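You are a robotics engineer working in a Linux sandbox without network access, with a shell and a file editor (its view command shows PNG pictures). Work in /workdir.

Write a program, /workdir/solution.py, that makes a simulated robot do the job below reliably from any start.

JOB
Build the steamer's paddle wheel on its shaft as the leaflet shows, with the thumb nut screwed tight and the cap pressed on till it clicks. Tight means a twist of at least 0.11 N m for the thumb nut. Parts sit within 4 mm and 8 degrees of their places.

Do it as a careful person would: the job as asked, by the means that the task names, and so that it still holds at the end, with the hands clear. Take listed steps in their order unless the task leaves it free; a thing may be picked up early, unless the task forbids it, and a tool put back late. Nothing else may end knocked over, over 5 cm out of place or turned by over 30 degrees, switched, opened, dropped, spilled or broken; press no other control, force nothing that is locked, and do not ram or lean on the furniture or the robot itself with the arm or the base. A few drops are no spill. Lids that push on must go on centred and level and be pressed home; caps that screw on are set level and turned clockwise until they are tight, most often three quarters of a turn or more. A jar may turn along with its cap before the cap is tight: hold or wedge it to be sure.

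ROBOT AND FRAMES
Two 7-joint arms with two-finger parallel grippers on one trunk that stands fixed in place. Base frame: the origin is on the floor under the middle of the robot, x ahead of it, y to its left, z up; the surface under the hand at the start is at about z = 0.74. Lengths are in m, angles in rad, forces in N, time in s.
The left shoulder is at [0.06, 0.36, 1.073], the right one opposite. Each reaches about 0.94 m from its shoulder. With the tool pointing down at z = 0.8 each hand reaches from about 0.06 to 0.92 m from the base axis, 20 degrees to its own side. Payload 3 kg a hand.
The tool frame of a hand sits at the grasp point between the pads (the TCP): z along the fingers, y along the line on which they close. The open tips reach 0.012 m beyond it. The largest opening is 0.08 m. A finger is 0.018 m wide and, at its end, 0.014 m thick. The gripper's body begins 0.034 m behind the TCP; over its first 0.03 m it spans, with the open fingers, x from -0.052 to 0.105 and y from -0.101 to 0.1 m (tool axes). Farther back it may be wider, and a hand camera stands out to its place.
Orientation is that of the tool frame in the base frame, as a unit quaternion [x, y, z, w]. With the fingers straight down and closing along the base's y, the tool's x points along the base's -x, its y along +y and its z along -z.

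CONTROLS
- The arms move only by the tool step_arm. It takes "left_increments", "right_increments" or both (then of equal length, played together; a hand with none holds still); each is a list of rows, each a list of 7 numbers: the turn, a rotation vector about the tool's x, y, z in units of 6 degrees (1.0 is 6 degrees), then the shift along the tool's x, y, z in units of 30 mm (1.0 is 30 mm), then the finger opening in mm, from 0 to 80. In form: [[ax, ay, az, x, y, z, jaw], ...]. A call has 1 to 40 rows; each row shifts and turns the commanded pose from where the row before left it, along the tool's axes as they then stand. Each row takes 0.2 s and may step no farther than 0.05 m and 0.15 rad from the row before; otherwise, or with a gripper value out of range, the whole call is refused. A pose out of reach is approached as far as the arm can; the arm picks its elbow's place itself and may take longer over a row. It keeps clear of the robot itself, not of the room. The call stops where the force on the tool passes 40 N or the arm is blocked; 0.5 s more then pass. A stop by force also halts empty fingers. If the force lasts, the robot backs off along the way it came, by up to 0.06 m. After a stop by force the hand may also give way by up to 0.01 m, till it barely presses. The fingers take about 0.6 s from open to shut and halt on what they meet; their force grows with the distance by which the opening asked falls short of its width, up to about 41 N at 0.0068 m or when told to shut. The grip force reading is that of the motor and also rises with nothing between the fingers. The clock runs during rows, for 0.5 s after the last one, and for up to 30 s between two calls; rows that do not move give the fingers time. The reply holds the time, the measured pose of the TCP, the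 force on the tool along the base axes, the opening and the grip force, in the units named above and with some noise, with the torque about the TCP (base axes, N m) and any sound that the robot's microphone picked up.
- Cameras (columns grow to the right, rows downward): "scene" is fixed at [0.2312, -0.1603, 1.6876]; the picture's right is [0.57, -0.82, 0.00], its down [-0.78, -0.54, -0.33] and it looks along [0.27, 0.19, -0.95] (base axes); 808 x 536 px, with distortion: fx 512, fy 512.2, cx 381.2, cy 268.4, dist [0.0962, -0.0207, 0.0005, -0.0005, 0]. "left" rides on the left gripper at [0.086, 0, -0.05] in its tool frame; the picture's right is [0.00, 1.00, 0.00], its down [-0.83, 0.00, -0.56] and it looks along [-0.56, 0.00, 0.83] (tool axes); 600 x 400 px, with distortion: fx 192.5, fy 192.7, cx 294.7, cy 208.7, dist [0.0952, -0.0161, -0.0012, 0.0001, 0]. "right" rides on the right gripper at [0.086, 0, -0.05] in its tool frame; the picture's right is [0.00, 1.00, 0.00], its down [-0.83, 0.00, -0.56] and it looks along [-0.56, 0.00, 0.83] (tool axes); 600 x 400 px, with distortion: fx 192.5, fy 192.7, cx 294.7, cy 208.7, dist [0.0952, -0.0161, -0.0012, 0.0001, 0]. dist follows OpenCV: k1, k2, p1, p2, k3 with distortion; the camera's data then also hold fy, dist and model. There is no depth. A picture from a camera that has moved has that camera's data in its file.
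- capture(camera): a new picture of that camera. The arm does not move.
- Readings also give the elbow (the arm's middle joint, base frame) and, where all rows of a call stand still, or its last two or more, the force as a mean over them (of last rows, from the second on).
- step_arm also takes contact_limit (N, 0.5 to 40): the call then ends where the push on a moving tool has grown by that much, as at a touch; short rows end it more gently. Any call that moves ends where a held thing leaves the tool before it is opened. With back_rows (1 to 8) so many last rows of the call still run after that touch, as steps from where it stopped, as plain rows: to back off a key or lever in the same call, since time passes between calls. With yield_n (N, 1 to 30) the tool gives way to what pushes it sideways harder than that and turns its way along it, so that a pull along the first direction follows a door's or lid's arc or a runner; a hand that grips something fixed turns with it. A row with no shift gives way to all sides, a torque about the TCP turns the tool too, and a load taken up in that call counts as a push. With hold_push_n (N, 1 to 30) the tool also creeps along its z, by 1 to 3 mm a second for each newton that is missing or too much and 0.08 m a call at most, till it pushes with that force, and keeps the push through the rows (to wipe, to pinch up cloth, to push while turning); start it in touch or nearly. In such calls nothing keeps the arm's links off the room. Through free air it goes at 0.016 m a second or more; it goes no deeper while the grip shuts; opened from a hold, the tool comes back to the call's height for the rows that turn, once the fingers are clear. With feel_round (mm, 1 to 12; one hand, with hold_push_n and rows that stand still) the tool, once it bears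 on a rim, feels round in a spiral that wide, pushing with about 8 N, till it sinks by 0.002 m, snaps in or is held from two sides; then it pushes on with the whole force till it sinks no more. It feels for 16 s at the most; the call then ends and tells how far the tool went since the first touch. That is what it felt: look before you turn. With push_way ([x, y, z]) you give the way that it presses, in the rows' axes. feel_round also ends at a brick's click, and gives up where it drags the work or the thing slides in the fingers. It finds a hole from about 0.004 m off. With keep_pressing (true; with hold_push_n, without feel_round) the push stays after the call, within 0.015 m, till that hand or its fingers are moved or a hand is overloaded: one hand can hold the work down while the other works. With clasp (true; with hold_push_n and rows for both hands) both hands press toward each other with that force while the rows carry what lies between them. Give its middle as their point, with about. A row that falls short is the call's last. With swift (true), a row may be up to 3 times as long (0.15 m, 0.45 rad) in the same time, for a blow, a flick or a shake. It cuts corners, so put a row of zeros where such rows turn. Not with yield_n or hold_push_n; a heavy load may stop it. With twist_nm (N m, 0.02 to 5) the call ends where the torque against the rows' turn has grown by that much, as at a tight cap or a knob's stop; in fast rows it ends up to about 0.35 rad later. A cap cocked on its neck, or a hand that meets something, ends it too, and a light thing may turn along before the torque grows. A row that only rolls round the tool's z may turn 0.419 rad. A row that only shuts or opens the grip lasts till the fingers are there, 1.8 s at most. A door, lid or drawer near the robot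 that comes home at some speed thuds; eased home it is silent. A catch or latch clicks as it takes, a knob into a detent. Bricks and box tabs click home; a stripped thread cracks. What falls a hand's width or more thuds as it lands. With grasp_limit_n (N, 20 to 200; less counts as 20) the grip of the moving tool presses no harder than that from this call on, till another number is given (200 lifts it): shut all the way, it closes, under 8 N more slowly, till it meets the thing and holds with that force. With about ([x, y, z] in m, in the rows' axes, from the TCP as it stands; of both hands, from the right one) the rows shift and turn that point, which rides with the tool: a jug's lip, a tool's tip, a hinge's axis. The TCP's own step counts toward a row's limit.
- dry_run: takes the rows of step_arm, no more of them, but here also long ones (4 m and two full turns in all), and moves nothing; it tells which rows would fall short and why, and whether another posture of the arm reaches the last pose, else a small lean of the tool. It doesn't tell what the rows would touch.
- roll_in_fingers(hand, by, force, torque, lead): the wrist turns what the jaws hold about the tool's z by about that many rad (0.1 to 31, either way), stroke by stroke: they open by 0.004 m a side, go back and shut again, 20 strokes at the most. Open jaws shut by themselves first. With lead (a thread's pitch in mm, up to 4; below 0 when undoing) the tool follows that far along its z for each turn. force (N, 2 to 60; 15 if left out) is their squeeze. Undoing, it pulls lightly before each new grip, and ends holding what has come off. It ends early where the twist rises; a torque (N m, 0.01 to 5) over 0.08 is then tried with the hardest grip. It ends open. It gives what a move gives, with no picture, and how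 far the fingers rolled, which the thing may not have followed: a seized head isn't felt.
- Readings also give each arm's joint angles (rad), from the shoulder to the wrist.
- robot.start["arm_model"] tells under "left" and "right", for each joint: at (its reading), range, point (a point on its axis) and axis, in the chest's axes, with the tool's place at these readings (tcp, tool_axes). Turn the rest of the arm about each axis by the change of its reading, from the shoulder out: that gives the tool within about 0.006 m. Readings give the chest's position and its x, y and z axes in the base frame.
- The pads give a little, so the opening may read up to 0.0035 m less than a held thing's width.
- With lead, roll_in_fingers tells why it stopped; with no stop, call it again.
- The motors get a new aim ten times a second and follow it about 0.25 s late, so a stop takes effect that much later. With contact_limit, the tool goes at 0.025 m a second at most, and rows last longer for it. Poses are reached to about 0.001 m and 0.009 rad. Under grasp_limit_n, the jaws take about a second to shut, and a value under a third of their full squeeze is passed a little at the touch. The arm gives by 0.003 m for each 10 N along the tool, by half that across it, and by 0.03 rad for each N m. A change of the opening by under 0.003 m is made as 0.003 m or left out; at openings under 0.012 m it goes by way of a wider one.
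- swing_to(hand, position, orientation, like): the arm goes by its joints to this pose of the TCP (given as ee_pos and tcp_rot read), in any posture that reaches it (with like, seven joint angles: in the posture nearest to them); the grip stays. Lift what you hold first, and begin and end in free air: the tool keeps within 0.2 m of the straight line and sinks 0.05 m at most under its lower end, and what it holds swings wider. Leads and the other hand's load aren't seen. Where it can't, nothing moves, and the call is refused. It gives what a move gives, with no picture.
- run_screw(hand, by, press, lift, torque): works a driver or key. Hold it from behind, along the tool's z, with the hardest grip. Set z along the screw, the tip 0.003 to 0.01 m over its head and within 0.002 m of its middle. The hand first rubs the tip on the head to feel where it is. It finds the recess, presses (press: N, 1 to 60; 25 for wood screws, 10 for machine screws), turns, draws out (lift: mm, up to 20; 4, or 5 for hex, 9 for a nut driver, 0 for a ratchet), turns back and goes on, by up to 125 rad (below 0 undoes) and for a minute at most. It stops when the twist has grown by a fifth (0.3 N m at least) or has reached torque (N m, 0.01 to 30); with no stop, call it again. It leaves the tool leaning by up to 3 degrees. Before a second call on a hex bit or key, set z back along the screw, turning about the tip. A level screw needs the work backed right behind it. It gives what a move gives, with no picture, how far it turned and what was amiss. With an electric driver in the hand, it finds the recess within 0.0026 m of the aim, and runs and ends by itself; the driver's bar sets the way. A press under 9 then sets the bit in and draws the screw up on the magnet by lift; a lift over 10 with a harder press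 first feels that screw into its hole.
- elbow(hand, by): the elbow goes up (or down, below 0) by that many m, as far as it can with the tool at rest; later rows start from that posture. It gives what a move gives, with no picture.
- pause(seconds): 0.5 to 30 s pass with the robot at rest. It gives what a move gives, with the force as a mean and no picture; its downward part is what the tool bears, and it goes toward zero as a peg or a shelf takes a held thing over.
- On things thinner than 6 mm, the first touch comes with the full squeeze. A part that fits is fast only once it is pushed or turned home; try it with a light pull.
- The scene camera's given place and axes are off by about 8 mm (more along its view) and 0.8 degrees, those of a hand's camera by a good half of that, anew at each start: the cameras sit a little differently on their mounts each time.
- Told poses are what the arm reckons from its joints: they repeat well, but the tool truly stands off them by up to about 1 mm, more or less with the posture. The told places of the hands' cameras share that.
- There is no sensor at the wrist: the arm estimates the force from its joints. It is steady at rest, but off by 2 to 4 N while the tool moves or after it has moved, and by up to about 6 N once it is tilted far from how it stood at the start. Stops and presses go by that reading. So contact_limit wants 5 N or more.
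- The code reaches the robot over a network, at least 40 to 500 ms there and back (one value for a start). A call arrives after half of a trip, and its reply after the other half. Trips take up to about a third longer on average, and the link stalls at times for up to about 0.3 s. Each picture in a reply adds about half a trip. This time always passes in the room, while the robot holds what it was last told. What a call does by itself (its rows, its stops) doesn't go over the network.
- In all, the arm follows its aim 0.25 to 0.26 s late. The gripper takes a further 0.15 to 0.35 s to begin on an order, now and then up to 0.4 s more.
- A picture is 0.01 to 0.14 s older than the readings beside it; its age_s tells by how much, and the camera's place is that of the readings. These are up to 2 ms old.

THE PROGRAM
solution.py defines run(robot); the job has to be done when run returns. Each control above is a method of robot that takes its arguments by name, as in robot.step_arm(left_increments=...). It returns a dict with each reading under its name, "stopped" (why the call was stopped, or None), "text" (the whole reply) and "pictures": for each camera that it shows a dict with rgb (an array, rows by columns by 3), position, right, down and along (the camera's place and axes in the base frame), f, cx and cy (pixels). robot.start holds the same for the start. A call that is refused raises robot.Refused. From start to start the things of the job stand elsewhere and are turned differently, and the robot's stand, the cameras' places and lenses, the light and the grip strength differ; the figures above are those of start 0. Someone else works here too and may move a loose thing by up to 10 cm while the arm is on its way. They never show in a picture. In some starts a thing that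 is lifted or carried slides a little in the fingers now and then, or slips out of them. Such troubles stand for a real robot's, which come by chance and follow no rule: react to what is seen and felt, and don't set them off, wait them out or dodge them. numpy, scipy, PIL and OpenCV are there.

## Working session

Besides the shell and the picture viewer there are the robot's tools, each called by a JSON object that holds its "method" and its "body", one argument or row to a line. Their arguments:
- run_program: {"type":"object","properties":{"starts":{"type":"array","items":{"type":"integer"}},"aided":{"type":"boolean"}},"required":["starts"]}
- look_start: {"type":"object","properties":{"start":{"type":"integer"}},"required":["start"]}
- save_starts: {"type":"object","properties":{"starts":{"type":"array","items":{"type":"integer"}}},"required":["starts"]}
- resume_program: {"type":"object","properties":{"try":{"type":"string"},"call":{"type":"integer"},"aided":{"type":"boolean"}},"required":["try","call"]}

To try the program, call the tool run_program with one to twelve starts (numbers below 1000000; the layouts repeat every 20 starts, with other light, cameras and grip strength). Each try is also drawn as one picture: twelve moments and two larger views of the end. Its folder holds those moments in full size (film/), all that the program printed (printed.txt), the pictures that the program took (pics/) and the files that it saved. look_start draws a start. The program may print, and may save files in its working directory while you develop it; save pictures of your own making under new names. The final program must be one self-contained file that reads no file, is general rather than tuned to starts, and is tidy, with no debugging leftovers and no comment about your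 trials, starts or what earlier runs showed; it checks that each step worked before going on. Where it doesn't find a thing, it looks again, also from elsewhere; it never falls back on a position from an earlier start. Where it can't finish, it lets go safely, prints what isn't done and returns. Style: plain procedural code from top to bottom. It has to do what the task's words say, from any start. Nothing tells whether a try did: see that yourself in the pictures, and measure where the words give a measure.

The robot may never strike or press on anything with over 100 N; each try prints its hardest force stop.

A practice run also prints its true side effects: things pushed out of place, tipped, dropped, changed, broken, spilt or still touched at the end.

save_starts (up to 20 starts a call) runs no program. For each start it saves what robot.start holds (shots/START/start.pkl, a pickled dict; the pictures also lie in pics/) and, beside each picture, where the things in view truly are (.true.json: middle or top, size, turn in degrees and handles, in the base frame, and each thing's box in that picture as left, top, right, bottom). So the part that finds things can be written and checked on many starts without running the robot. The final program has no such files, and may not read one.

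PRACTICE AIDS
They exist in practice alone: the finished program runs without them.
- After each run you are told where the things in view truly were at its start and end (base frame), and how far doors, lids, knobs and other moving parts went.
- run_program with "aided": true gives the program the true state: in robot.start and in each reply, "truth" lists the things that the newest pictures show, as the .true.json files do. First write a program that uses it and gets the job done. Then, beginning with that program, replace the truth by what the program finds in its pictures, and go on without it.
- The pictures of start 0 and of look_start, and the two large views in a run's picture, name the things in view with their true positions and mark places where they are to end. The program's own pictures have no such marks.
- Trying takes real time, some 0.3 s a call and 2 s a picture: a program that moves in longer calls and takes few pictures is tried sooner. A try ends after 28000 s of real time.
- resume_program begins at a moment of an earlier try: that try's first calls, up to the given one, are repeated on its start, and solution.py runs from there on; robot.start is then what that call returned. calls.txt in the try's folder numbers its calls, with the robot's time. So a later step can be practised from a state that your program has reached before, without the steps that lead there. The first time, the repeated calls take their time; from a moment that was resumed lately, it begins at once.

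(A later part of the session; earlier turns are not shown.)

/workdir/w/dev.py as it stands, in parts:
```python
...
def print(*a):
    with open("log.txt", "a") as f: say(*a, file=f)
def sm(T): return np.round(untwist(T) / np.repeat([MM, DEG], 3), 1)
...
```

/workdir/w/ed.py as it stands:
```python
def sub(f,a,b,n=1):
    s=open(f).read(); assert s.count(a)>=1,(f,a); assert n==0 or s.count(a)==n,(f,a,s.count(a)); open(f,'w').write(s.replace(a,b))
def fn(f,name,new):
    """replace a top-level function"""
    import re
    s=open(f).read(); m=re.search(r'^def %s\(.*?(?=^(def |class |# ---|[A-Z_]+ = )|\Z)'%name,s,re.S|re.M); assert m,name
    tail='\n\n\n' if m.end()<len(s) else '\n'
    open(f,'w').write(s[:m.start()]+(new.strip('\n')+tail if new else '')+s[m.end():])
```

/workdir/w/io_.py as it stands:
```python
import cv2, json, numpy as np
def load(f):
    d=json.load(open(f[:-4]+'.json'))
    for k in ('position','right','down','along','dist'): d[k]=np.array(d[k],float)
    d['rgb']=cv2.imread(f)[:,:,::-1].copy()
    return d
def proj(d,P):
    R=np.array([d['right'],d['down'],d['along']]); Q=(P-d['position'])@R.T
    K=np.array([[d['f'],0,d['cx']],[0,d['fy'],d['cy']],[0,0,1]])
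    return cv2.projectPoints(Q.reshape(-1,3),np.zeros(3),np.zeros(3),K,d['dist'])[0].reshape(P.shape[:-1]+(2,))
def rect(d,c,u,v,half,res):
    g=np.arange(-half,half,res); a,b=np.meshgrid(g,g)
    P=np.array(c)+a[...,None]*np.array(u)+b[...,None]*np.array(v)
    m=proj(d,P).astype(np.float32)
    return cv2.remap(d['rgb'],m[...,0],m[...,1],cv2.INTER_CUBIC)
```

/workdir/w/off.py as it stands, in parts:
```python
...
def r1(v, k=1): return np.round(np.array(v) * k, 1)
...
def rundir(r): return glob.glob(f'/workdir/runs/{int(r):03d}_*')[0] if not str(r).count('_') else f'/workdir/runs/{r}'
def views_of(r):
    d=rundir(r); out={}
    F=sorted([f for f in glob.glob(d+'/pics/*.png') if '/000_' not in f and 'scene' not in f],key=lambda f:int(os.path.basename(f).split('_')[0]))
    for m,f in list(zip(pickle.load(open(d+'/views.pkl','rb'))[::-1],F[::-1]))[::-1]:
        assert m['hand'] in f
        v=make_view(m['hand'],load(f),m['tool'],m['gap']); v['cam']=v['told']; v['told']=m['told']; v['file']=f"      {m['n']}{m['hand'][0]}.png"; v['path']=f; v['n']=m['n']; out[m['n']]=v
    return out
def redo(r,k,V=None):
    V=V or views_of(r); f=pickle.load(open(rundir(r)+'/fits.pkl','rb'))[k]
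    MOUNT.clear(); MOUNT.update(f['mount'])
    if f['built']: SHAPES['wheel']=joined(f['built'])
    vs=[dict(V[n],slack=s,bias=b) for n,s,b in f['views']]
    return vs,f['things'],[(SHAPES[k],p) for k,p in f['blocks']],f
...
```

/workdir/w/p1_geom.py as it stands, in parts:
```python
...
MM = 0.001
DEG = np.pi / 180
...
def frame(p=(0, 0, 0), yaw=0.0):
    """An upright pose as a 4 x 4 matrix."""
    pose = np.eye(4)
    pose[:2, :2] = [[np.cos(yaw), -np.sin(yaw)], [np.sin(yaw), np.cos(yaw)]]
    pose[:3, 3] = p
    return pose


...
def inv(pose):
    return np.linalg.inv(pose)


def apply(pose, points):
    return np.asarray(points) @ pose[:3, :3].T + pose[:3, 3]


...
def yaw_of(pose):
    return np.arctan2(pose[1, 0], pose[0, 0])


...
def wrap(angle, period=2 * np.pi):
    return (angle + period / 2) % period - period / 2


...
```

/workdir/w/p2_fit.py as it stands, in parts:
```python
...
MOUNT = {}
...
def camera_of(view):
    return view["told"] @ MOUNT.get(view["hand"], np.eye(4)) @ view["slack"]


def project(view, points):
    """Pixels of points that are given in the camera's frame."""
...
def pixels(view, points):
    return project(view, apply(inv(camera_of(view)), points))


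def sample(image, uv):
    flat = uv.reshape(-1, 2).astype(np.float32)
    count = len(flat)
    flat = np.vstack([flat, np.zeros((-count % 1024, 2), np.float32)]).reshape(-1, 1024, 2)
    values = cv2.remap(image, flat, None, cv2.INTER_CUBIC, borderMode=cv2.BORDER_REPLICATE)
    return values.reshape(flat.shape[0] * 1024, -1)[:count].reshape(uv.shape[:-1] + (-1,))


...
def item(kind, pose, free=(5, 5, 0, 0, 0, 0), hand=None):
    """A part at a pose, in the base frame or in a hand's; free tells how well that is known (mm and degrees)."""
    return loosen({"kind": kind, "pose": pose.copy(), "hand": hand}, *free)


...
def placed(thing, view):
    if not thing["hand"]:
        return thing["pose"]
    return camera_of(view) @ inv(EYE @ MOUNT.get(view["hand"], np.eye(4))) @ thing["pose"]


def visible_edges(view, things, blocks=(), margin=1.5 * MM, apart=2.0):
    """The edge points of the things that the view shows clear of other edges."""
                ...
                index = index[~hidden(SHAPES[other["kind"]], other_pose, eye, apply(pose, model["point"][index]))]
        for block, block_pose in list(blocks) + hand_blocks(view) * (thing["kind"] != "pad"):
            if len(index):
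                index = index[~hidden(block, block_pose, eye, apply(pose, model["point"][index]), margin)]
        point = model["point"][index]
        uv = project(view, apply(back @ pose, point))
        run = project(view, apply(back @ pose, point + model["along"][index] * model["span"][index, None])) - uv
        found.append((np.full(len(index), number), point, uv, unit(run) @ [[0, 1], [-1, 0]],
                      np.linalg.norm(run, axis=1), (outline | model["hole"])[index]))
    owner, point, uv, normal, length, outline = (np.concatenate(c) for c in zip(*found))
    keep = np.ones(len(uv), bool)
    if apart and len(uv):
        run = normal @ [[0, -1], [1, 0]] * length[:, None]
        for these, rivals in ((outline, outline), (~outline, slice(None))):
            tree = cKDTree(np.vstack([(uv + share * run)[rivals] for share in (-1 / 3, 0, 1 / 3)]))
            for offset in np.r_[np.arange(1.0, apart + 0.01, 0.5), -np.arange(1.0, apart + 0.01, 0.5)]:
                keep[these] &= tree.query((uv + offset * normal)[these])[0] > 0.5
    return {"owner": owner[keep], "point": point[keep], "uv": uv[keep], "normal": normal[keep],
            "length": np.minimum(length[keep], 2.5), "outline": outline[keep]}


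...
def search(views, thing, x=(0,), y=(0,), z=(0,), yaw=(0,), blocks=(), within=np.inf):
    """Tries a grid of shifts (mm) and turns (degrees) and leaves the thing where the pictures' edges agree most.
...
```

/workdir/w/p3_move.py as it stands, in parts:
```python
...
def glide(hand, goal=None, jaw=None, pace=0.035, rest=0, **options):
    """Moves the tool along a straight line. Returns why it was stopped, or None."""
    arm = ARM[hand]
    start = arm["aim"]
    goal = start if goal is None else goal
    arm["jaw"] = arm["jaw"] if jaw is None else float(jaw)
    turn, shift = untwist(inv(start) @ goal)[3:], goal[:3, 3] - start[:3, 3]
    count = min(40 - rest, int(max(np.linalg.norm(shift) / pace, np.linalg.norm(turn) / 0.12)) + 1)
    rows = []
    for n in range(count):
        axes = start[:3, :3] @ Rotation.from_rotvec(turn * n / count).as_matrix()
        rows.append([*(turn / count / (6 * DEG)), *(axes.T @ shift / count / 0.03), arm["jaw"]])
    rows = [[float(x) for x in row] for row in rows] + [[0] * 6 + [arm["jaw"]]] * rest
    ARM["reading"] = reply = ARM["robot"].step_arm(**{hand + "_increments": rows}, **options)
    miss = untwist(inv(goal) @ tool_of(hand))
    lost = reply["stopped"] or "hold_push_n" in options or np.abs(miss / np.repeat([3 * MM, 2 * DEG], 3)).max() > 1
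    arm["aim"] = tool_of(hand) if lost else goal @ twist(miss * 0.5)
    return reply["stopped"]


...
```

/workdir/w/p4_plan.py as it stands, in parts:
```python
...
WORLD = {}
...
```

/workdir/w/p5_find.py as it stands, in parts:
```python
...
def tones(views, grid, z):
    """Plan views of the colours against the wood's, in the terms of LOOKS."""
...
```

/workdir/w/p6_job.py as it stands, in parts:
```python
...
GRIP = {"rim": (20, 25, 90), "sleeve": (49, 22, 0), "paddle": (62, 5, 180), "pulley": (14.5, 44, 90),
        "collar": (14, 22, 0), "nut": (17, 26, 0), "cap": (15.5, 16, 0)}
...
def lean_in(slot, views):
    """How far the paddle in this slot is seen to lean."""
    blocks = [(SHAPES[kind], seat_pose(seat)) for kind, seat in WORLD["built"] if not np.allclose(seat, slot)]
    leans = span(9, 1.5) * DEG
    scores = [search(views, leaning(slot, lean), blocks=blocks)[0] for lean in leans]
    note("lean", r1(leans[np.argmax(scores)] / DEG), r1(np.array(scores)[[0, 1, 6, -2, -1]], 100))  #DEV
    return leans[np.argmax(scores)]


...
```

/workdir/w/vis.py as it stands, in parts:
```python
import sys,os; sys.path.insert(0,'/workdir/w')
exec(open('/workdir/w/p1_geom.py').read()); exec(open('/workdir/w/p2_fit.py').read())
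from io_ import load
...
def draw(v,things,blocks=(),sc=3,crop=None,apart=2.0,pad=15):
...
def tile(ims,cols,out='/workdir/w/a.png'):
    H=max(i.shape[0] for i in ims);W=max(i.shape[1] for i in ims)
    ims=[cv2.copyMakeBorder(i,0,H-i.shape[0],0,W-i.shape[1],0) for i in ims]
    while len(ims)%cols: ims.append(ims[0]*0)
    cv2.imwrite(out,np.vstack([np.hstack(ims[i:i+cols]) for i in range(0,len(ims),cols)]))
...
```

```bash
cd /workdir/runs; f(){ grep -vE "contact_limit': (8|12)\} .*gf[0-9]+ $|TRUTH" | sed -E "s/step_arm //; s/\{'contact_limit': ([0-9]+)\}/L\1/; s/ +/ /g; s/stopped in row ([0-9]+).*/STOP\1/; s/ n[0-9]+//g" | cut -c1-200; }; echo 208; grep -A22 -m1 "grasp rim" 023_start208/log.txt | f;  grep -B7 -A2 -m1 "lowered rim 10" 023_start208/log.txt | f; echo 205; grep -A22 -m1 "grasp pulley" 023_start205/log.txt | f; echo 214;  grep -A14 -m1 "grasp pulley" 023_start214/log.txt | f;  for s in 208 213 214 205; do grep -h "lowered [rp][iu]" 023_start$s/log.txt | awk '{printf "%s %s, ",$2,$3} END {print ""}'; done
```

```text
208
 grasp rim left 0.3 [318.5 0. ]
 fit43 [31] | rim [495.4 398.6 750.3] y26.0 d[-0.3 1. 1.3 0. 0. -0. ] m0.89
 fit44 [31, 34] | rim [495.5 398.5 750.4] y26.0 d[ 0. -0.1 0.2 0. 0. -0. ] m0.86
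 fit45 [40] | wheel [524.5 158.6 750.4] y53.2 d[-0.3 -0.4 -0. 0. 0. 0.4] m0.86 | rim in [ -0.1 0. 19.3 -0.1 0.1 -67.9] d[ 0.1 -0.1 0.4 0.2 0.1 -0. ] m0.93
 fit46 [40, 42] | wheel [524.5 158.6 750.5] y53.7 d[-0. -0. 0.1 0. 0. 0.5] m0.85 | rim in [ -0. 0.1 19.3 -0.1 0.1 -67.9] d[ 0.1 -0.1 0.4 0.2 0.1 -0. ] m0.93
 fit47 [40, 42] | shaft [524.9 159.6 750.6] y52.1 d[ 0.1 -0.2 0.1 0. -0. -1.6] m0.82 | rim in [ -0. 0.1 19.3 -0.1 0.1 -67.9] d[ 0. 0. 0. 0. 0. -0.] m0.93
#44 t86 l L7 p[524.4 159.8 925.9] F[-1.2 -2.1 -3. ] Tz-0.02 gap24.8 gf38 STOP3
 lowered rim 156.0 of 105.0
 fit48 [47] | wheel [524.4 158.5 750.5] y50.5 d[-0.2 -0.3 -0.1 0. 0. 1.4] m0.87 | rim in [ -0. 0.1 19.3 -0. 0.1 -67.9] d[ 0.1 -0.1 0.4 0.2 0.1 -0. ] m0.95
 fit49 [47, 49] | wheel [524.5 158.6 750.6] y51.7 d[ 0.2 -0. 0.1 0. 0. 1.2] m0.85 | rim in [ -0.1 0.1 19.3 -0.1 0.1 -67.9] d[ 0.1 -0.1 0.4 0.2 0.1 -0. ] m0.93
 fit50 [47, 49] | shaft [524.9 159.6 750.6] y51.6 d[-0.5 -0.7 0.1 0. -0. -0.1] m0.81 | rim in [ -0.1 0.1 19.3 -0.1 0.1 -67.9] d[-0. 0. 0. 0. 0. -0.] m0.93
#51 t93 l L7 p[525.1 159.6 926.1] F[ 0.5 -0.2 -1.9] Tz-0.01 gap24.8 gf38 STOP3
 lowered rim 156.2 of 105.0
 fit51 [54] | wheel [524.5 158.8 750.6] y52.1 d[ 0.2 -0.2 0.1 0. 0. 0.5] m0.90 | rim in [ -0.1 0.1 19.3 -0.1 0.1 -67.9] d[ 0.1 -0.1 0.4 0.2 0.1 0. ] m0.94
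 lowered rim 117.2 of 105.0
 fit93 [155] | wheel [523.6 157.8 750.8] y-130.2 d[-0. 0.2 0.2 0. 0. -0. ] m0.91 | rim in [ 0. 0.1 19.2 -0. 0.1 -68.3] d[ 0.1 -0. 0.5 0.2 0.1 0.4] m0.93
 fit94 [155, 157] | wheel [523.5 157.8 751. ] y-130.0 d[ 0.1 -0.1 0.2 0. 0. 0.2] m0.86 | rim in [ 0. 0.1 19.2 -0. 0.1 -68.3] d[ 0.1 -0. 0.5 0.2 0.1 0.4] m0.93
 fit95 [155, 157] | shaft [522.2 158.4 751. ] y-130.2 d[-0.1 0.1 0. 0. -0. -0.2] m0.81 | rim in [ 0. 0.1 19.2 -0. 0.1 -68.3] d[0. 0. 0. 0. 0. 0.] m0.93
#159 t243 l L7 p[523.2 157.9 877. ] F[ 5.1 -2. 0.6] Tz-0.16 gap24.8 gf38 
 lowered rim 106.8 of 105.0
 fit96 [162] | wheel [522.8 158.1 750.7] y-131.3 d[-0.2 0.7 -0.3 0. -0. -1.1] m0.88 | rim [523.3 157.8 776.1] y49.0 d[ 0.3 -1.2 -2.9 0.5 0.5 -0.8] m0.80
 on wheel [ 0.1 -0.5 -0.6 0.5 0.6 0.2] 79.6
205
 grasp pulley left 0.3 [277.4 0. ]
 fit126 [290] | pulley [395.5 48.9 749.1] y56.5 d[-0.6 0.2 -0.4 0. -0. -0.4] m0.85
 fit127 [290, 293] | pulley [395.4 48.1 748.7] y55.8 d[-0.7 -0.4 -0.8 0. -0. -0.8] m0.81
 fit128 [299] | wheel [612.1 141.9 749.9] y-130.1 d[ 0.1 -0.3 0.4 -0. 0. -0.1] m0.86 | pulley in [ -0.9 0. 15. -0. 0.3 -138.3] d[ 0.2 0.1 -0.6 0.2 -0.1 -0.1] m0.88
 fit129 [299, 301] | wheel [612.1 141.8 750.1] y-130.0 d[ 0.1 0.1 0.2 -0. 0. 0. ] m0.86 | pulley in [ -0.9 0. 15.1 -0.2 0.6 -138.2] d[ 0.1 0.1 -0.7 0.5 -0.1 -0.2] m0.82
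#303 t608 l L7 p[612.3 141.5 882.7] F[-1.8 -0.1 0. ] Tz-0.07 gap43.2 gf27 STOP11
 lowered pulley 117.6 of 110.5
 fit130 [306] | wheel [612.2 142.1 750.1] y-130.0 d[-0.3 -0.2 0. -0. 0. 0. ] m0.86 | pulley in [ -0.9 0. 15. -0. 0.4 -138.3] d[ 0.2 0.1 -0.6 0.3 -0. -0.1] m0.82
 fit131 [306, 308] | wheel [612.1 142. 749.9] y-130.0 d[ 0.1 -0. -0.2 -0. 0. 0. ] m0.87 | pulley in [ -0.9 0. 15.1 -0.2 0.7 -138.2] d[ 0.1 0. -0.7 0.5 -0.1 -0.2] m0.80
#310 t622 l L7 p[611.9 141.4 881.6] F[-0.9 -2.6 -2. ] Tz0.19 gap43.2 gf27 STOP11
 lowered pulley 116.7 of 110.5
 fit132 [313] | wheel [612. 142.2 749.7] y-129.9 d[-0.1 -0.2 -0.2 -0. 0. 0.1] m0.85 | pulley in [ -0.9 0. 15. -0.1 0.4 -138.2] d[ 0.2 0.1 -0.6 0.3 -0.1 -0.2] m0.85
 fit133 [313, 315] | wheel [612.2 142.1 749.9] y-129.9 d[-0.1 0.2 0.1 -0. 0. 0. ] m0.86 | pulley in [ -0.9 0. 15.1 -0.2 0.7 -138.2] d[ 0.2 0.1 -0.7 0.5 -0.1 -0.2] m0.80
214
 grasp pulley left 1.2 [375. 0.]
 fit126 [289] | pulley [456.1 86.8 749.5] y71.6 d[ 0. -0.4 -0.4 0. 0. -0.4] m0.83
 fit127 [289, 292] | pulley [456.7 87.1 749.4] y71.4 d[ 0.4 -0.5 -0.5 0. 0. -0.2] m0.77
 fit128 [298] | wheel [579.8 117.4 749.9] y127.5 d[ 0.6 -0.9 0.1 0. -0. -0.2] m0.83 | pulley in [ -1. -0. 15.4 -0.4 0.3 -56.4] d[-0. -0. -0.4 0.6 0.1 0. ] m0.76
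 fit129 [298, 300] | wheel [579.8 117.3 749.8] y127.5 d[-0.1 0.1 -0.1 0. -0. 0. ] m0.84 | pulley in [ -1. -0. 15.5 -0.6 0.5 -56.4] d[ 0. -0. -0.4 0.8 0.2 0. ] m0.74
#302 t579 l L7 p[580.1 117. 882.5] F[-0.4 -1.8 -1. ] Tz-0.08 gap43.2 gf27 STOP11
 lowered pulley 117.2 of 110.5
 fit130 [305] | wheel [579.8 117.4 749.8] y127.5 d[ 1.1 -0.2 0. 0. -0. -1.5] m0.83 | pulley in [ -1. -0. 15.3 -0.1 0.1 -56.4] d[-0. -0. -0.3 0.3 0.1 -0. ] m0.76
rim 156.0, rim 156.2, rim 118.7, rim 155.7, rim 155.4, rim 155.6, rim 116.8, rim 117.7, rim 119.2, rim 117.2, rim 106.8, rim 105.2, pulley 117.9, pulley 119.1, pulley 118.0, pulley 111.4, 
rim 106.1, rim 118.0, rim 118.1, rim 118.7, rim 105.7, pulley 111.3, 
rim 107.0, rim 105.4, pulley 117.2, pulley 117.1, pulley 117.5, pulley 117.3, pulley 117.2, pulley 117.2, pulley 119.2, pulley 112.0, 
rim 104.8, rim 104.1, pulley 117.6, pulley 116.7, pulley 117.1, pulley 156.8, pulley 156.7, pulley 156.6, pulley 117.5, pulley 118.8, pulley 118.8, pulley 120.6, pulley 118.7, pulley 120.6, pulley 120.7, pulley 119.1, pulley 118.8, 
```

```bash
cd /workdir/w; cat > t40.py <<'E'
from off import *
import re
ims=[]
for d in sorted(glob.glob('../runs/023_start*')):
    r=os.path.basename(d); F=pickle.load(open(d+'/fits.pkl','rb')); L=open(d+'/log.txt').read(); VW={v['n']:v for v in pickle.load(open(d+'/views.pkl','rb'))}
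    ks=[k for k,f in enumerate(F) if f['things'][0]['kind']=='shaft']
    for k in ks[:1]+ks[-1:]*(len(ks)>1):
        T=VW[F[k]['views'][-1][0]]['tool']; s=F[k]['things'][0]['pose']; b=F[k-1]['things'][0]['pose']
        m=re.search(r'fit%d .*?F\[([^]]*)\] Tz(\S+)[^\n]*\n +lowered rim (\S+)'%k,L,re.S); f=np.array(m[1].split(),float)
        print(r[-3:],k,'shaft-base',r1(T[:3,:3].T@(s-b)[:3,3],1000)[:2],'yaw',r1(wrap(yaw_of(s)-yaw_of(b))/DEG),'force',r1(T[:3,:3].T@f)[:2],m[2],m[3],'mount',sm(F[k]['mount'][VW[F[k]['views'][-1][0]]['hand']]))
        if r[-3:] in('208','213','210') and len(ims)<4:
            vs,things,blocks,f=redo(r,k); v=vs[-1]; u=pixels(v,apply(s,(0,0,.125))).astype(int)
            ims.append(draw(v,things,sc=7,crop=(u[0]-30,u[1]-55,u[0]+30,u[1]+60),apart=0))
tile(ims,4)
E
python3 t40.py
```

```text
202 45 shaft-base [ 0.6 -0.2] yaw -2.8 force [-0.1 -0.4] -0.06 117.4 mount [-2.31  0.55 -5.48  0.2  -0.33 -0.15]
202 48 shaft-base [ 1.1 -0.2] yaw 0.0 force [-2.3 -0.5] -0.01 106.5 mount [-2.31  0.55 -5.48  0.2  -0.33 -0.15]
204 49 shaft-base [ 1.  -0.1] yaw 0.1 force [-2.4 -0.3] 0.05 105.9 mount [-0.63  2.48 -6.15 -0.21 -0.1  -0.18]
205 47 shaft-base [ 0.7 -0. ] yaw 0.4 force [-1.8 -0.5] 0.06 104.8 mount [-3.24 -2.07 -8.88 -0.19 -0.   -0.17]
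207 87 shaft-base [0.7 0. ] yaw -0.5 force [-1.9  0.6] -0.10 117.2 mount [ 1.31 -1.02  7.96 -0.26 -0.21  0.25]
207 90 shaft-base [0.7 0. ] yaw -0.9 force [-3.3 -1.8] -0.06 105.5 mount [ 1.31 -1.02  7.96 -0.26 -0.21  0.25]
208 47 shaft-base [1.1 0.1] yaw -1.6 force [-2.3 -0.6] -0.02 156.0 mount [ 0.26 -0.93 -3.57  0.51 -0.51 -0.17]
208 95 shaft-base [1.4 0.1] yaw -0.2 force [-5.5 -0.3] -0.16 106.8 mount [ 0.26 -0.93 -3.57  0.51 -0.51 -0.17]
210 47 shaft-base [ 0.8 -0. ] yaw -0.3 force [-0.6 -2.4] -0.10 105.1 mount [-0.63  2.48 -3.48 -0.33 -0.33 -0.13]
212 49 shaft-base [-0.1  0.1] yaw 0.1 force [-3.1 -1.9] 0.09 105.9 mount [ 1.35  7.01 -3.76  0.06  0.04  0.19]
213 49 shaft-base [ 0.4 -0. ] yaw -0.4 force [-3.  1.] 0.03 106.1 mount [-2.48  2.41 -2.41 -0.37  0.17 -0.56]
214 47 shaft-base [ 0.3 -0. ] yaw 0.2 force [-3.   0.1] 0.08 107.0 mount [-2.67  2.44 -2.41  0.12  0.02  0.03]
216 49 shaft-base [ 0.7 -0. ] yaw 0.1 force [-1.7  1.5] 0.05 106.8 mount [-5.96  1.3  -1.01 -0.23 -0.11 -0.14]
217 47 shaft-base [ 0.4 -0.1] yaw -0.5 force [-2.3 -0.2] 0.09 105.6 mount [ 2.38  1.18 -6.59  0.34 -0.3  -0.34]
219 47 shaft-base [ 0.8 -0.1] yaw -1.3 force [ 1.2 -0.9] 0.06 155.5 mount [ 0.24 -1.31 -0.76  0.02  0.05 -0.  ]
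219 50 shaft-base [ 0.8 -0. ] yaw -1.5 force [-2.8 -0.7] 0.16 104.3 mount [ 0.24 -1.31 -0.76  0.02  0.05 -0.  ]
```

View /workdir/w/a.png

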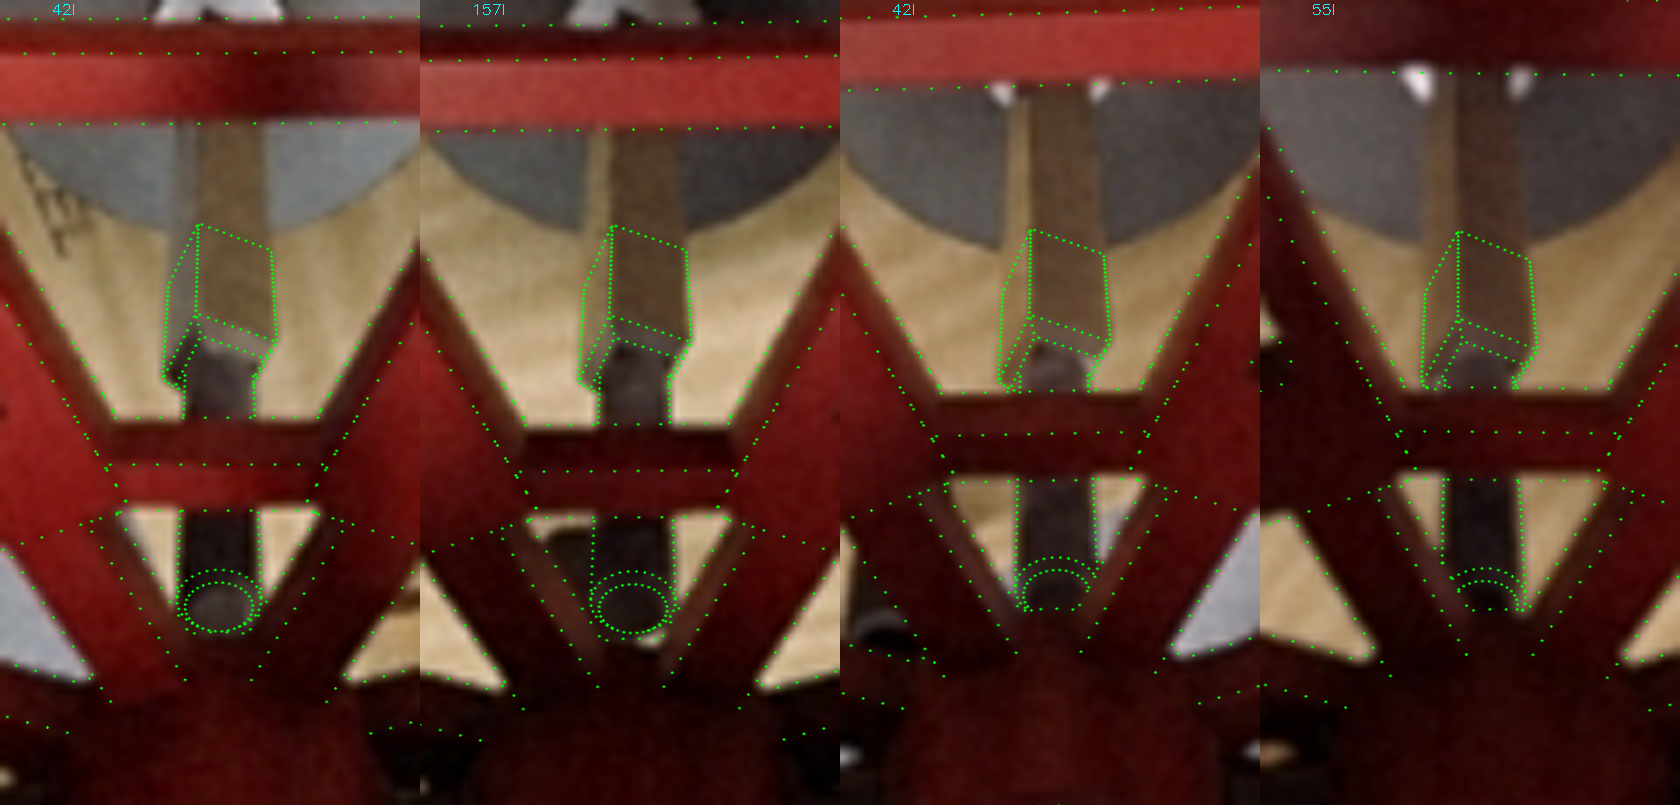

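```bash
cd /workdir/w; cat > t41.py <<'E'
from off import *
import re,collections
R=collections.defaultdict(list)
for d in sorted(glob.glob(f'../runs/{sys.argv[1]}_start*')):
    L=open(d+'/log.txt').read(); VW=pickle.load(open(d+'/views.pkl','rb')); seen=collections.Counter(); st=pickle.load(open(d+'/fits.pkl','rb'))
    for m in re.finditer(r'#(\d+) [^\n]*F\[([^]]*)\] Tz(\S+)[^\n]*\n +lowered (\w+) (\S+)',L):
        n=int(m[1]); v=[v for v in VW if v['n']<n][-1]; k=m[4]
        f=[f for f in st if f['views'][-1][0]==v['n']][-1]
        if k=='rim' and len(f['built'])>1: k='top'
        seen[k]+=1
        if seen[k]>1 and k!='paddle' or k=='paddle' and float(m[5])>28.2: continue
        g=f['things'][1]['pose']; h=GRIP[m[4]][0]*MM
        R[k].append(np.r_[v['tool'][:3,:3].T@np.array(m[2].split(),float),float(m[5]),apply(g,(0,0,h))*1000])
for k,a in R.items():
    a=np.array(a); print(k,len(a),'F',r1(a[:,:3].mean(0)),r1(a[:,:3].std(0)),'grip pt',r1(a[:,4:].mean(0)),r1(a[:,4:].std(0)),'foot',np.sort(a[:,3]) if k!='paddle' else np.percentile(a[:,3],[0,10,50,90,100]))
E
python3 t41.py 023; cd ../runs; grep -h "on wheel" 023_start*/log.txt | awk '{print $NF}' | sort -n | head -12 | tr '\n' ' '; grep -h "  lean" 023_start*/log.txt | awk '{print $2}' | sort -n | uniq -c | tr '\n' ';' | tr -s ' '; echo; grep -hE "tighten|  cap " 023_start*/log.txt | tr '\n' ';' | tr -s ' '; grep -hE "roll_in" 023_start21[27]/log.txt | cut -c1-330
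```

```text
rim 12 F [-1.7 -0.3 -0.8] [1.3 1.1 1.5] grip pt [-0.   0.  -0.1] [0.3 0.  0.4] foot [104.8 105.1 105.6 105.9 105.9 106.1 106.8 107.  117.2 117.4 155.5 156. ]
sleeve 12 F [ 0.1  0.  -0.2] [1.4 1.8 1.1] grip pt [-0.1  0.   0.3] [0.3 0.1 0.7] foot [75.8 75.8 76.1 76.2 76.3 76.4 76.6 76.6 76.7 76.9 77.2 77.5]
paddle 76 F [ 0.1  0.1 -1. ] [1.1 1.1 1.3] grip pt [0.6 0.  2. ] [0.4 0.1 0.3] foot [25.9 26.3 26.8 27.4 27.5]
top 8 F [-0.2  0.5  0. ] [2.  0.9 1.3] grip pt [-0.  0.  0.] [0.4 0.  0.4] foot [104.1 104.2 104.2 104.5 105.2 105.4 106.9 118. ]
pulley 8 F [-2.7 -0.1 -0.6] [1.2 1.3 1.3] grip pt [-0.9  0.   0.4] [0.3 0.1 0.2] foot [111.1 111.3 111.4 111.9 111.9 117.2 117.6 117.9]
collar 7 F [-0.   0.3 -1.1] [1.4 1.1 1.6] grip pt [-0.1  0.   0.1] [0.5 0.  0.5] foot [121.9 121.9 122.1 122.4 122.6 123.1 156.4]
nut 7 F [-1.2 -0.4 -1.9] [1.7 0.9 1.5] grip pt [-0.1  0.  -0.1] [0.5 0.  0.8] foot [140.2 140.2 140.2 140.4 140.4 140.4 140.6]
cap 7 F [-0.4  0.5 -1.1] [1.3 0.9 1.4] grip pt [-0.  -0.   0.1] [0.4 0.  0.7] foot [149.3 149.3 149.4 149.4 149.6 149.7 149.8]
62.6 62.9 64.1 65.3 66.1 67.6 71.2 72.2 73.0 73.4 73.9 74.1  64 0.0;
 tighten 5 -2.4; tighten -10 -14.9; cap 12 147.7; tighten 5 17.6; tighten -10 5.3; tighten -25 -8.8; cap 12 148.2; tighten 5 -4.6; tighten -10 -17.4; cap 12 148.2; tighten 5 -6.5; tighten -10 -20.2; cap 12 147.8; tighten 5 -8.1; cap 12 148.2; tighten 5 -4.1; tighten -10 -14.9; cap 12 148.4; tighten 5 -11.2; cap 12 148.1;#371 t718 roll_in_fingers l {'by': 25, 'lead': 1.25, 'force': 15, 'torque': 0.16} p[539.1  29.4 903.6] F[0.6 0.3 0.2] Tz-0.10 gap40.7 gf0  fingers rolled: 18.5 strokes: 7
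#372 t781 roll_in_fingers l {'by': 25, 'lead': 1.25, 'force': 15, 'torque': 0.16} p[539.   30.  900.8] F[ 0.8 -0.3 -0.7] Tz0.05 gap39.5 gf0  fingers rolled: 16.232 strokes: 6
#373 t808 roll_in_fingers l {'by': 25, 'lead': 1.25, 'force': 15, 'torque': 0.16} p[538.   30.  900.8] F[ 2.1 -0.1 -1. ] Tz-0.11 gap39.5 gf0 the twist at the wrist rose to the torque asked for fingers rolled: 2.601 strokes: 3 stopped: the twist at the wrist rose to the torque asked for
#382 t757 roll_in_fingers r {'by': 25, 'lead': 1.25, 'force': 15, 'torque': 0.16} p[446.6 -81.2 903.6] F[-1.2  1.7 -2.1] Tz0.01 gap40.6 gf0  fingers rolled: 18.151 strokes: 7
#383 t820 roll_in_fingers r {'by': 25, 'lead': 1.25, 'force': 15, 'torque': 0.16} p[446.7 -81.7 900.1] F[ 0.   0.6 -0.9] Tz-0.17 gap40.6 gf0  fingers rolled: 15.708 strokes: 6
#384 t856 roll_in_fingers r {'by': 25, 'lead': 1.25, 'force': 15, 'torque': 0.16} p[446.4 -81.6 898.7] F[ 0.2  0.3 -1.4] Tz-0.04 gap39.4 gf0 the twist at the wrist rose to the torque asked for fingers rolled: 3.892 strokes: 4 stopped: the twist at the wrist rose to the torque asked for
```

```bash
cd /workdir/w; cat > t42.py <<'E'
from off import *
# t42.py cols zoom x0 y0 x1 y1 run:n ...
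cols,Z=int(sys.argv[1]),float(sys.argv[2]); x0,y0,x1,y1=map(int,sys.argv[3:7]); C={}; ims=[]
for a in sys.argv[7:]:
    r,n=a.split(':'); r=r if '_' in r else sorted(glob.glob(f'/workdir/runs/*_start{r}'))[-1].split('/')[-1]
    V=C[r]=C.get(r) or views_of(r); n=min(V,key=lambda k:abs(k-int(n)))
    im=V[n]['rgb'][:,:,::-1]; g=min(2.5,220/np.percentile(im,99)); im=np.clip(im*max(g,1),0,255).astype(np.uint8)
    im=cv2.resize(im[y0:y1,x0:x1],None,fx=Z,fy=Z,interpolation=cv2.INTER_CUBIC); cv2.putText(im,f'{r[9:]}:{n}',(4,18),0,.6,(255,255,0),2); ims.append(im)
tile(ims,cols)
E
python3 t42.py 6 2.4 240 110 360 370 202:133 202:155 202:157 219:111 219:133 219:135 210:82 210:104 210:106 207:140 207:142 204:115
```

```text
(no output)
```

View /workdir/w/a.png

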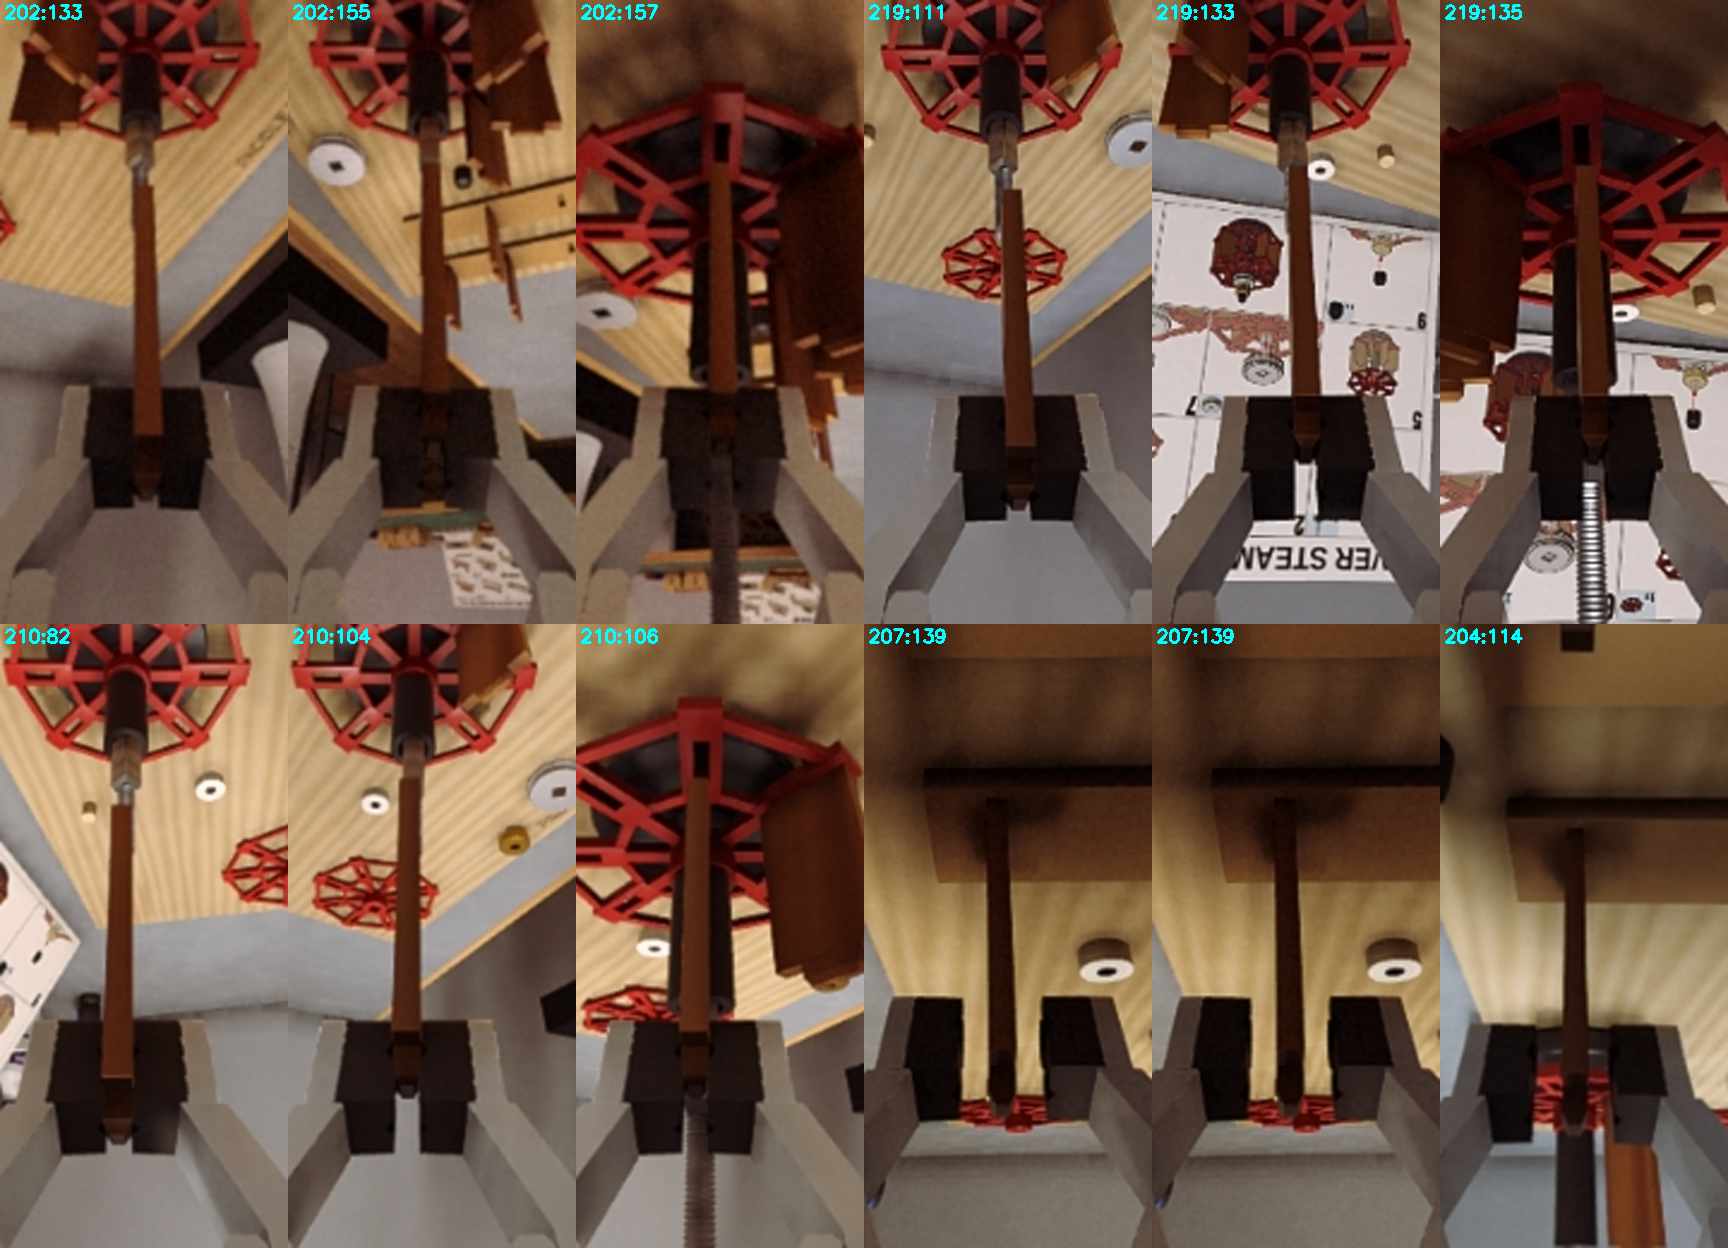

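```bash
cd /workdir/w; python3 - <<'E'
from ed import *
f='p2_fit.py'
sub(f,'''np.linalg.norm(run, axis=1), (outline | model["hole"])[index]))
    owner, point, uv, normal, length, outline = (''','''np.linalg.norm(run, axis=1), (outline | model["hole"])[index], model["along"][index]))
    owner, point, uv, normal, length, outline, along = (''')
sub(f,'''"outline": outline[keep]}''','''"outline": outline[keep], "along": along[keep]}''')
fn(f,'search','''
def search(views, thing, x=(0,), y=(0,), z=(0,), yaw=(0,), blocks=(), within=np.inf, level=False):
    """Tries a grid of shifts (mm) and turns (degrees) and leaves the thing where the pictures' edges agree most.

    Only the edges within so many mm of the thing's axis count, and with level only those that run across it.
    Returns the agreement at each turn and shift.
    """
    shifts = np.stack(np.meshgrid(x, y, z), -1).reshape(-1, 3) * MM
    scores = np.zeros((len(yaw), len(shifts)))
    for view in views:
        gx, gy = (cv2.Sobel(view["smooth"], -1, *d, scale=0.125) for d in ((1, 0), (0, 1)))
        tensor = cv2.GaussianBlur(np.dstack([(gx * gx).sum(2), (gx * gy).sum(2), (gy * gy).sum(2)]), (0, 0), 0.8)
        for row, turn in enumerate(yaw):
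            turned = dict(thing, pose=thing["pose"] @ frame(yaw=turn * DEG))
            edges = visible_edges(view, [turned], blocks, apart=0)
            pick = np.flatnonzero((np.linalg.norm(edges["point"][:, :2], axis=1) < within * MM)
                                  & (np.abs(edges["along"][:, 2]) < (0.5 if level else 2)))
            if len(pick) < 10:
                continue
            pick = pick[np.unique(np.linspace(0, len(pick) - 1, 350).astype(int))]
            points = apply(frame(yaw=turn * DEG), edges["point"][pick]) + shifts[:, None]
            uv = project(view, apply(inv(camera_of(view)) @ placed(thing, view), points))
            xx, xy, yy = np.moveaxis(sample(tensor, uv), -1, 0)
            nx, ny = edges["normal"][pick].T
            across = np.sqrt(np.maximum(xx * nx * nx + 2 * xy * nx * ny + yy * ny * ny, 0))
            along = np.sqrt(np.maximum(xx + yy - across ** 2, 0))
            length = edges["length"][pick]
            scores[row] += ((across - along) / (across + along + 8)) @ length / length.sum()
    row, column = np.unravel_index(scores.argmax(), scores.shape)
    thing["pose"] = thing["pose"] @ frame(shifts[column], yaw[row] * DEG)
    return scores / len(views)
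''')
sub('p6_job.py','blocks=blocks)[0] for lean','blocks=blocks).max() for lean')
E
cat > t43.py <<'E'
from off import *
# slide search on all held views -> slides.pkl (view, part, run, n)
out=[]
for d in sorted(glob.glob('../runs/023_start*')):
    r=os.path.basename(d); F=pickle.load(open(d+'/fits.pkl','rb')); V=views_of(r); cnt={}
    for f in F:
        if len(f['things'])==2 and f['things'][1]['hand'] and f['things'][0]['kind']=='wheel':
            p=f['things'][1]; key=p['grip'].tobytes(); cnt[key]=cnt.get(key,0)+1
            if cnt[key]<=3: v=V[f['views'][-1][0]]; out.append((r[-3:],key,{k:v[k] for k in v if k!='smooth'},dict(p,pose=p['grip']),f['mount']))
pickle.dump(out,open('slides.pkl','wb')); print(len(out))
E
cat > t44.py <<'E'
from off import *
import itertools
D=pickle.load(open('slides.pkl','rb')); Z=np.arange(-13,3.1,0.5); res={}
for key,g in itertools.groupby(D,key=lambda d:d[1]):
    S=[]
    for r,_,v,p,M in g:
        MOUNT.update(M); v['smooth']=cv2.GaussianBlur(v['rgb'].astype(np.float32),(0,0),0.5); v['bias']=np.zeros(2)
        S.append(search([v],dict(p),z=Z,level=True)[0]); n=v['n']
    S=np.array(S); m=S.mean(0); b=Z[m.argmax()]; rival=m[abs(Z-b)>2].max()
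    res.setdefault(p['kind'],[]).append((r,n,Z[S.argmax(1)].tolist(),b,round(m.max(),2),round(rival,2)))
for k,a in res.items():
    print(k,len(a),'best',np.percentile([x[3] for x in a],[10,50,90]),'score',np.percentile([x[4] for x in a],[0,50]),'margin',np.percentile([x[4]-x[5] for x in a],[0,10,50]).round(2))
    for x in a:
        if max(abs(np.array(x[2])))>1.6: print('   ',*x)
E
python3 t43.py; python3 t44.py
```

```text
371
rim 20 best [-0.1   0.    0.05] score [0.32  0.455] margin [0.05 0.16 0.24]
sleeve 12 best [-0.45  0.    0.5 ] score [0.3  0.37] margin [0.08 0.08 0.15]
paddle 79 best [0.  0.  0.5] score [0.14 0.24] margin [0.04 0.09 0.14]
    202 93 [0.5, -7.0, 0.5] 0.5 0.22 0.1
    202 137 [0.5, -7.5, 0.0] 0.0 0.17 0.12
    202 159 [-7.0, -7.0, -7.0] -7.0 0.19 0.0
    204 168 [0.5, -8.5, 0.5] 0.5 0.25 0.06
    204 203 [0.0, -8.0, 0.0] 0.0 0.18 0.14
    210 108 [-7.5, -7.5, -7.5] -7.5 0.25 0.06
    213 243 [0.5, -8.0, 0.5] 0.5 0.27 0.13
    216 120 [0.0, -8.0, 0.0] 0.0 0.2 0.11
    216 220 [0.5, -7.5, 1.5] 0.5 0.14 0.06
    219 137 [-7.5, -7.5, -7.5] -7.5 0.37 0.27
pulley 9 best [-0.1  0.   0.1] score [0.42 0.49] margin [0.15 0.15 0.2 ]
collar 7 best [0.1 0.5 1. ] score [0.44 0.5 ] margin [0.24 0.27 0.33]
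nut 7 best [0.5 1.  1. ] score [0.4  0.44] margin [0.19 0.22 0.26]
cap 7 best [-0.5  0.   0.7] score [0.32 0.38] margin [0.15 0.17 0.22]
```

```bash
cd /workdir/w; cat > t45.py <<'E'
from off import *
r='023_start207'; V=views_of(r); arm,mount,world,*_=pickle.load(open(rundir(r)+'/state_sb166.pkl','rb')); MOUNT.update(mount); WORLD.update(world)
ns=[n for n in V if 166<n<195]; print(ns); ims=[]
for n in ns[:4]:
    v=V[n]; u=pixels(v,np.array([.572,-.187,.759])).astype(int); x0,y0=np.clip(u-[75,60],0,[450,280]); ims.append(draw(v,[item('peg',frame((0,0,0)))],sc=3,crop=(x0,y0,x0+150,y0+120)))
vs=[V[n] for n in ns[:6]]
for name,p,z in (('lying',(.572,-.187),.762),('lying',(.565,-.187),.762),('rack',(.64,-.243),.757),('rack',(.52,-.243),.757)):
    print(name,np.round(tones(vs,np.array([[p]]),z)[:,0,0],2).tolist())
for rr,k in (('023_start205',127),('023_start214',127)):
    vs,things,blocks,f=redo(rr,k); ims+=[draw(v,things,blocks,sc=450,pad=10,apart=0) for v in vs]
tile(ims,4)
E
python3 t45.py
```

```text
[170, 173, 176, 181, 184, 187, 192]
lying [[-0.15000000596046448, 0.12999999523162842, -0.05000000074505806], [-0.33000001311302185, 0.25, -0.23999999463558197], [-0.10000000149011612, 0.12999999523162842, -0.07999999821186066], [nan, nan, nan], [-2.2300000190734863, 0.23000000417232513, 0.3799999952316284], [-0.10999999940395355, 0.23999999463558197, -0.44999998807907104]]
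lying [[-0.07000000029802322, 0.10999999940395355, -0.009999999776482582], [-0.23000000417232513, 0.20000000298023224, -0.23000000417232513], [-0.11999999731779099, 0.15000000596046448, -0.07999999821186066], [nan, nan, nan], [-2.2200000286102295, 0.25999999046325684, 0.3799999952316284], [-0.10000000149011612, 0.23000000417232513, -0.46000000834465027]]
rack [[-0.3100000023841858, 0.11999999731779099, -0.20000000298023224], [0.07999999821186066, 0.019999999552965164, -0.09000000357627869], [-0.009999999776482582, 0.07000000029802322, -0.15000000596046448], [nan, nan, nan], [-1.0199999809265137, 0.4399999976158142, -0.009999999776482582], [-0.5699999928474426, -0.03999999910593033, 0.36000001430511475]]
rack [[-0.14000000059604645, 0.07000000029802322, -0.15000000596046448], [-0.1599999964237213, 0.07000000029802322, -0.17000000178813934], [-0.23000000417232513, 0.11999999731779099, -0.20000000298023224], [nan, nan, nan], [0.05999999865889549, 0.05000000074505806, -0.10000000149011612], [nan, nan, nan]]
```

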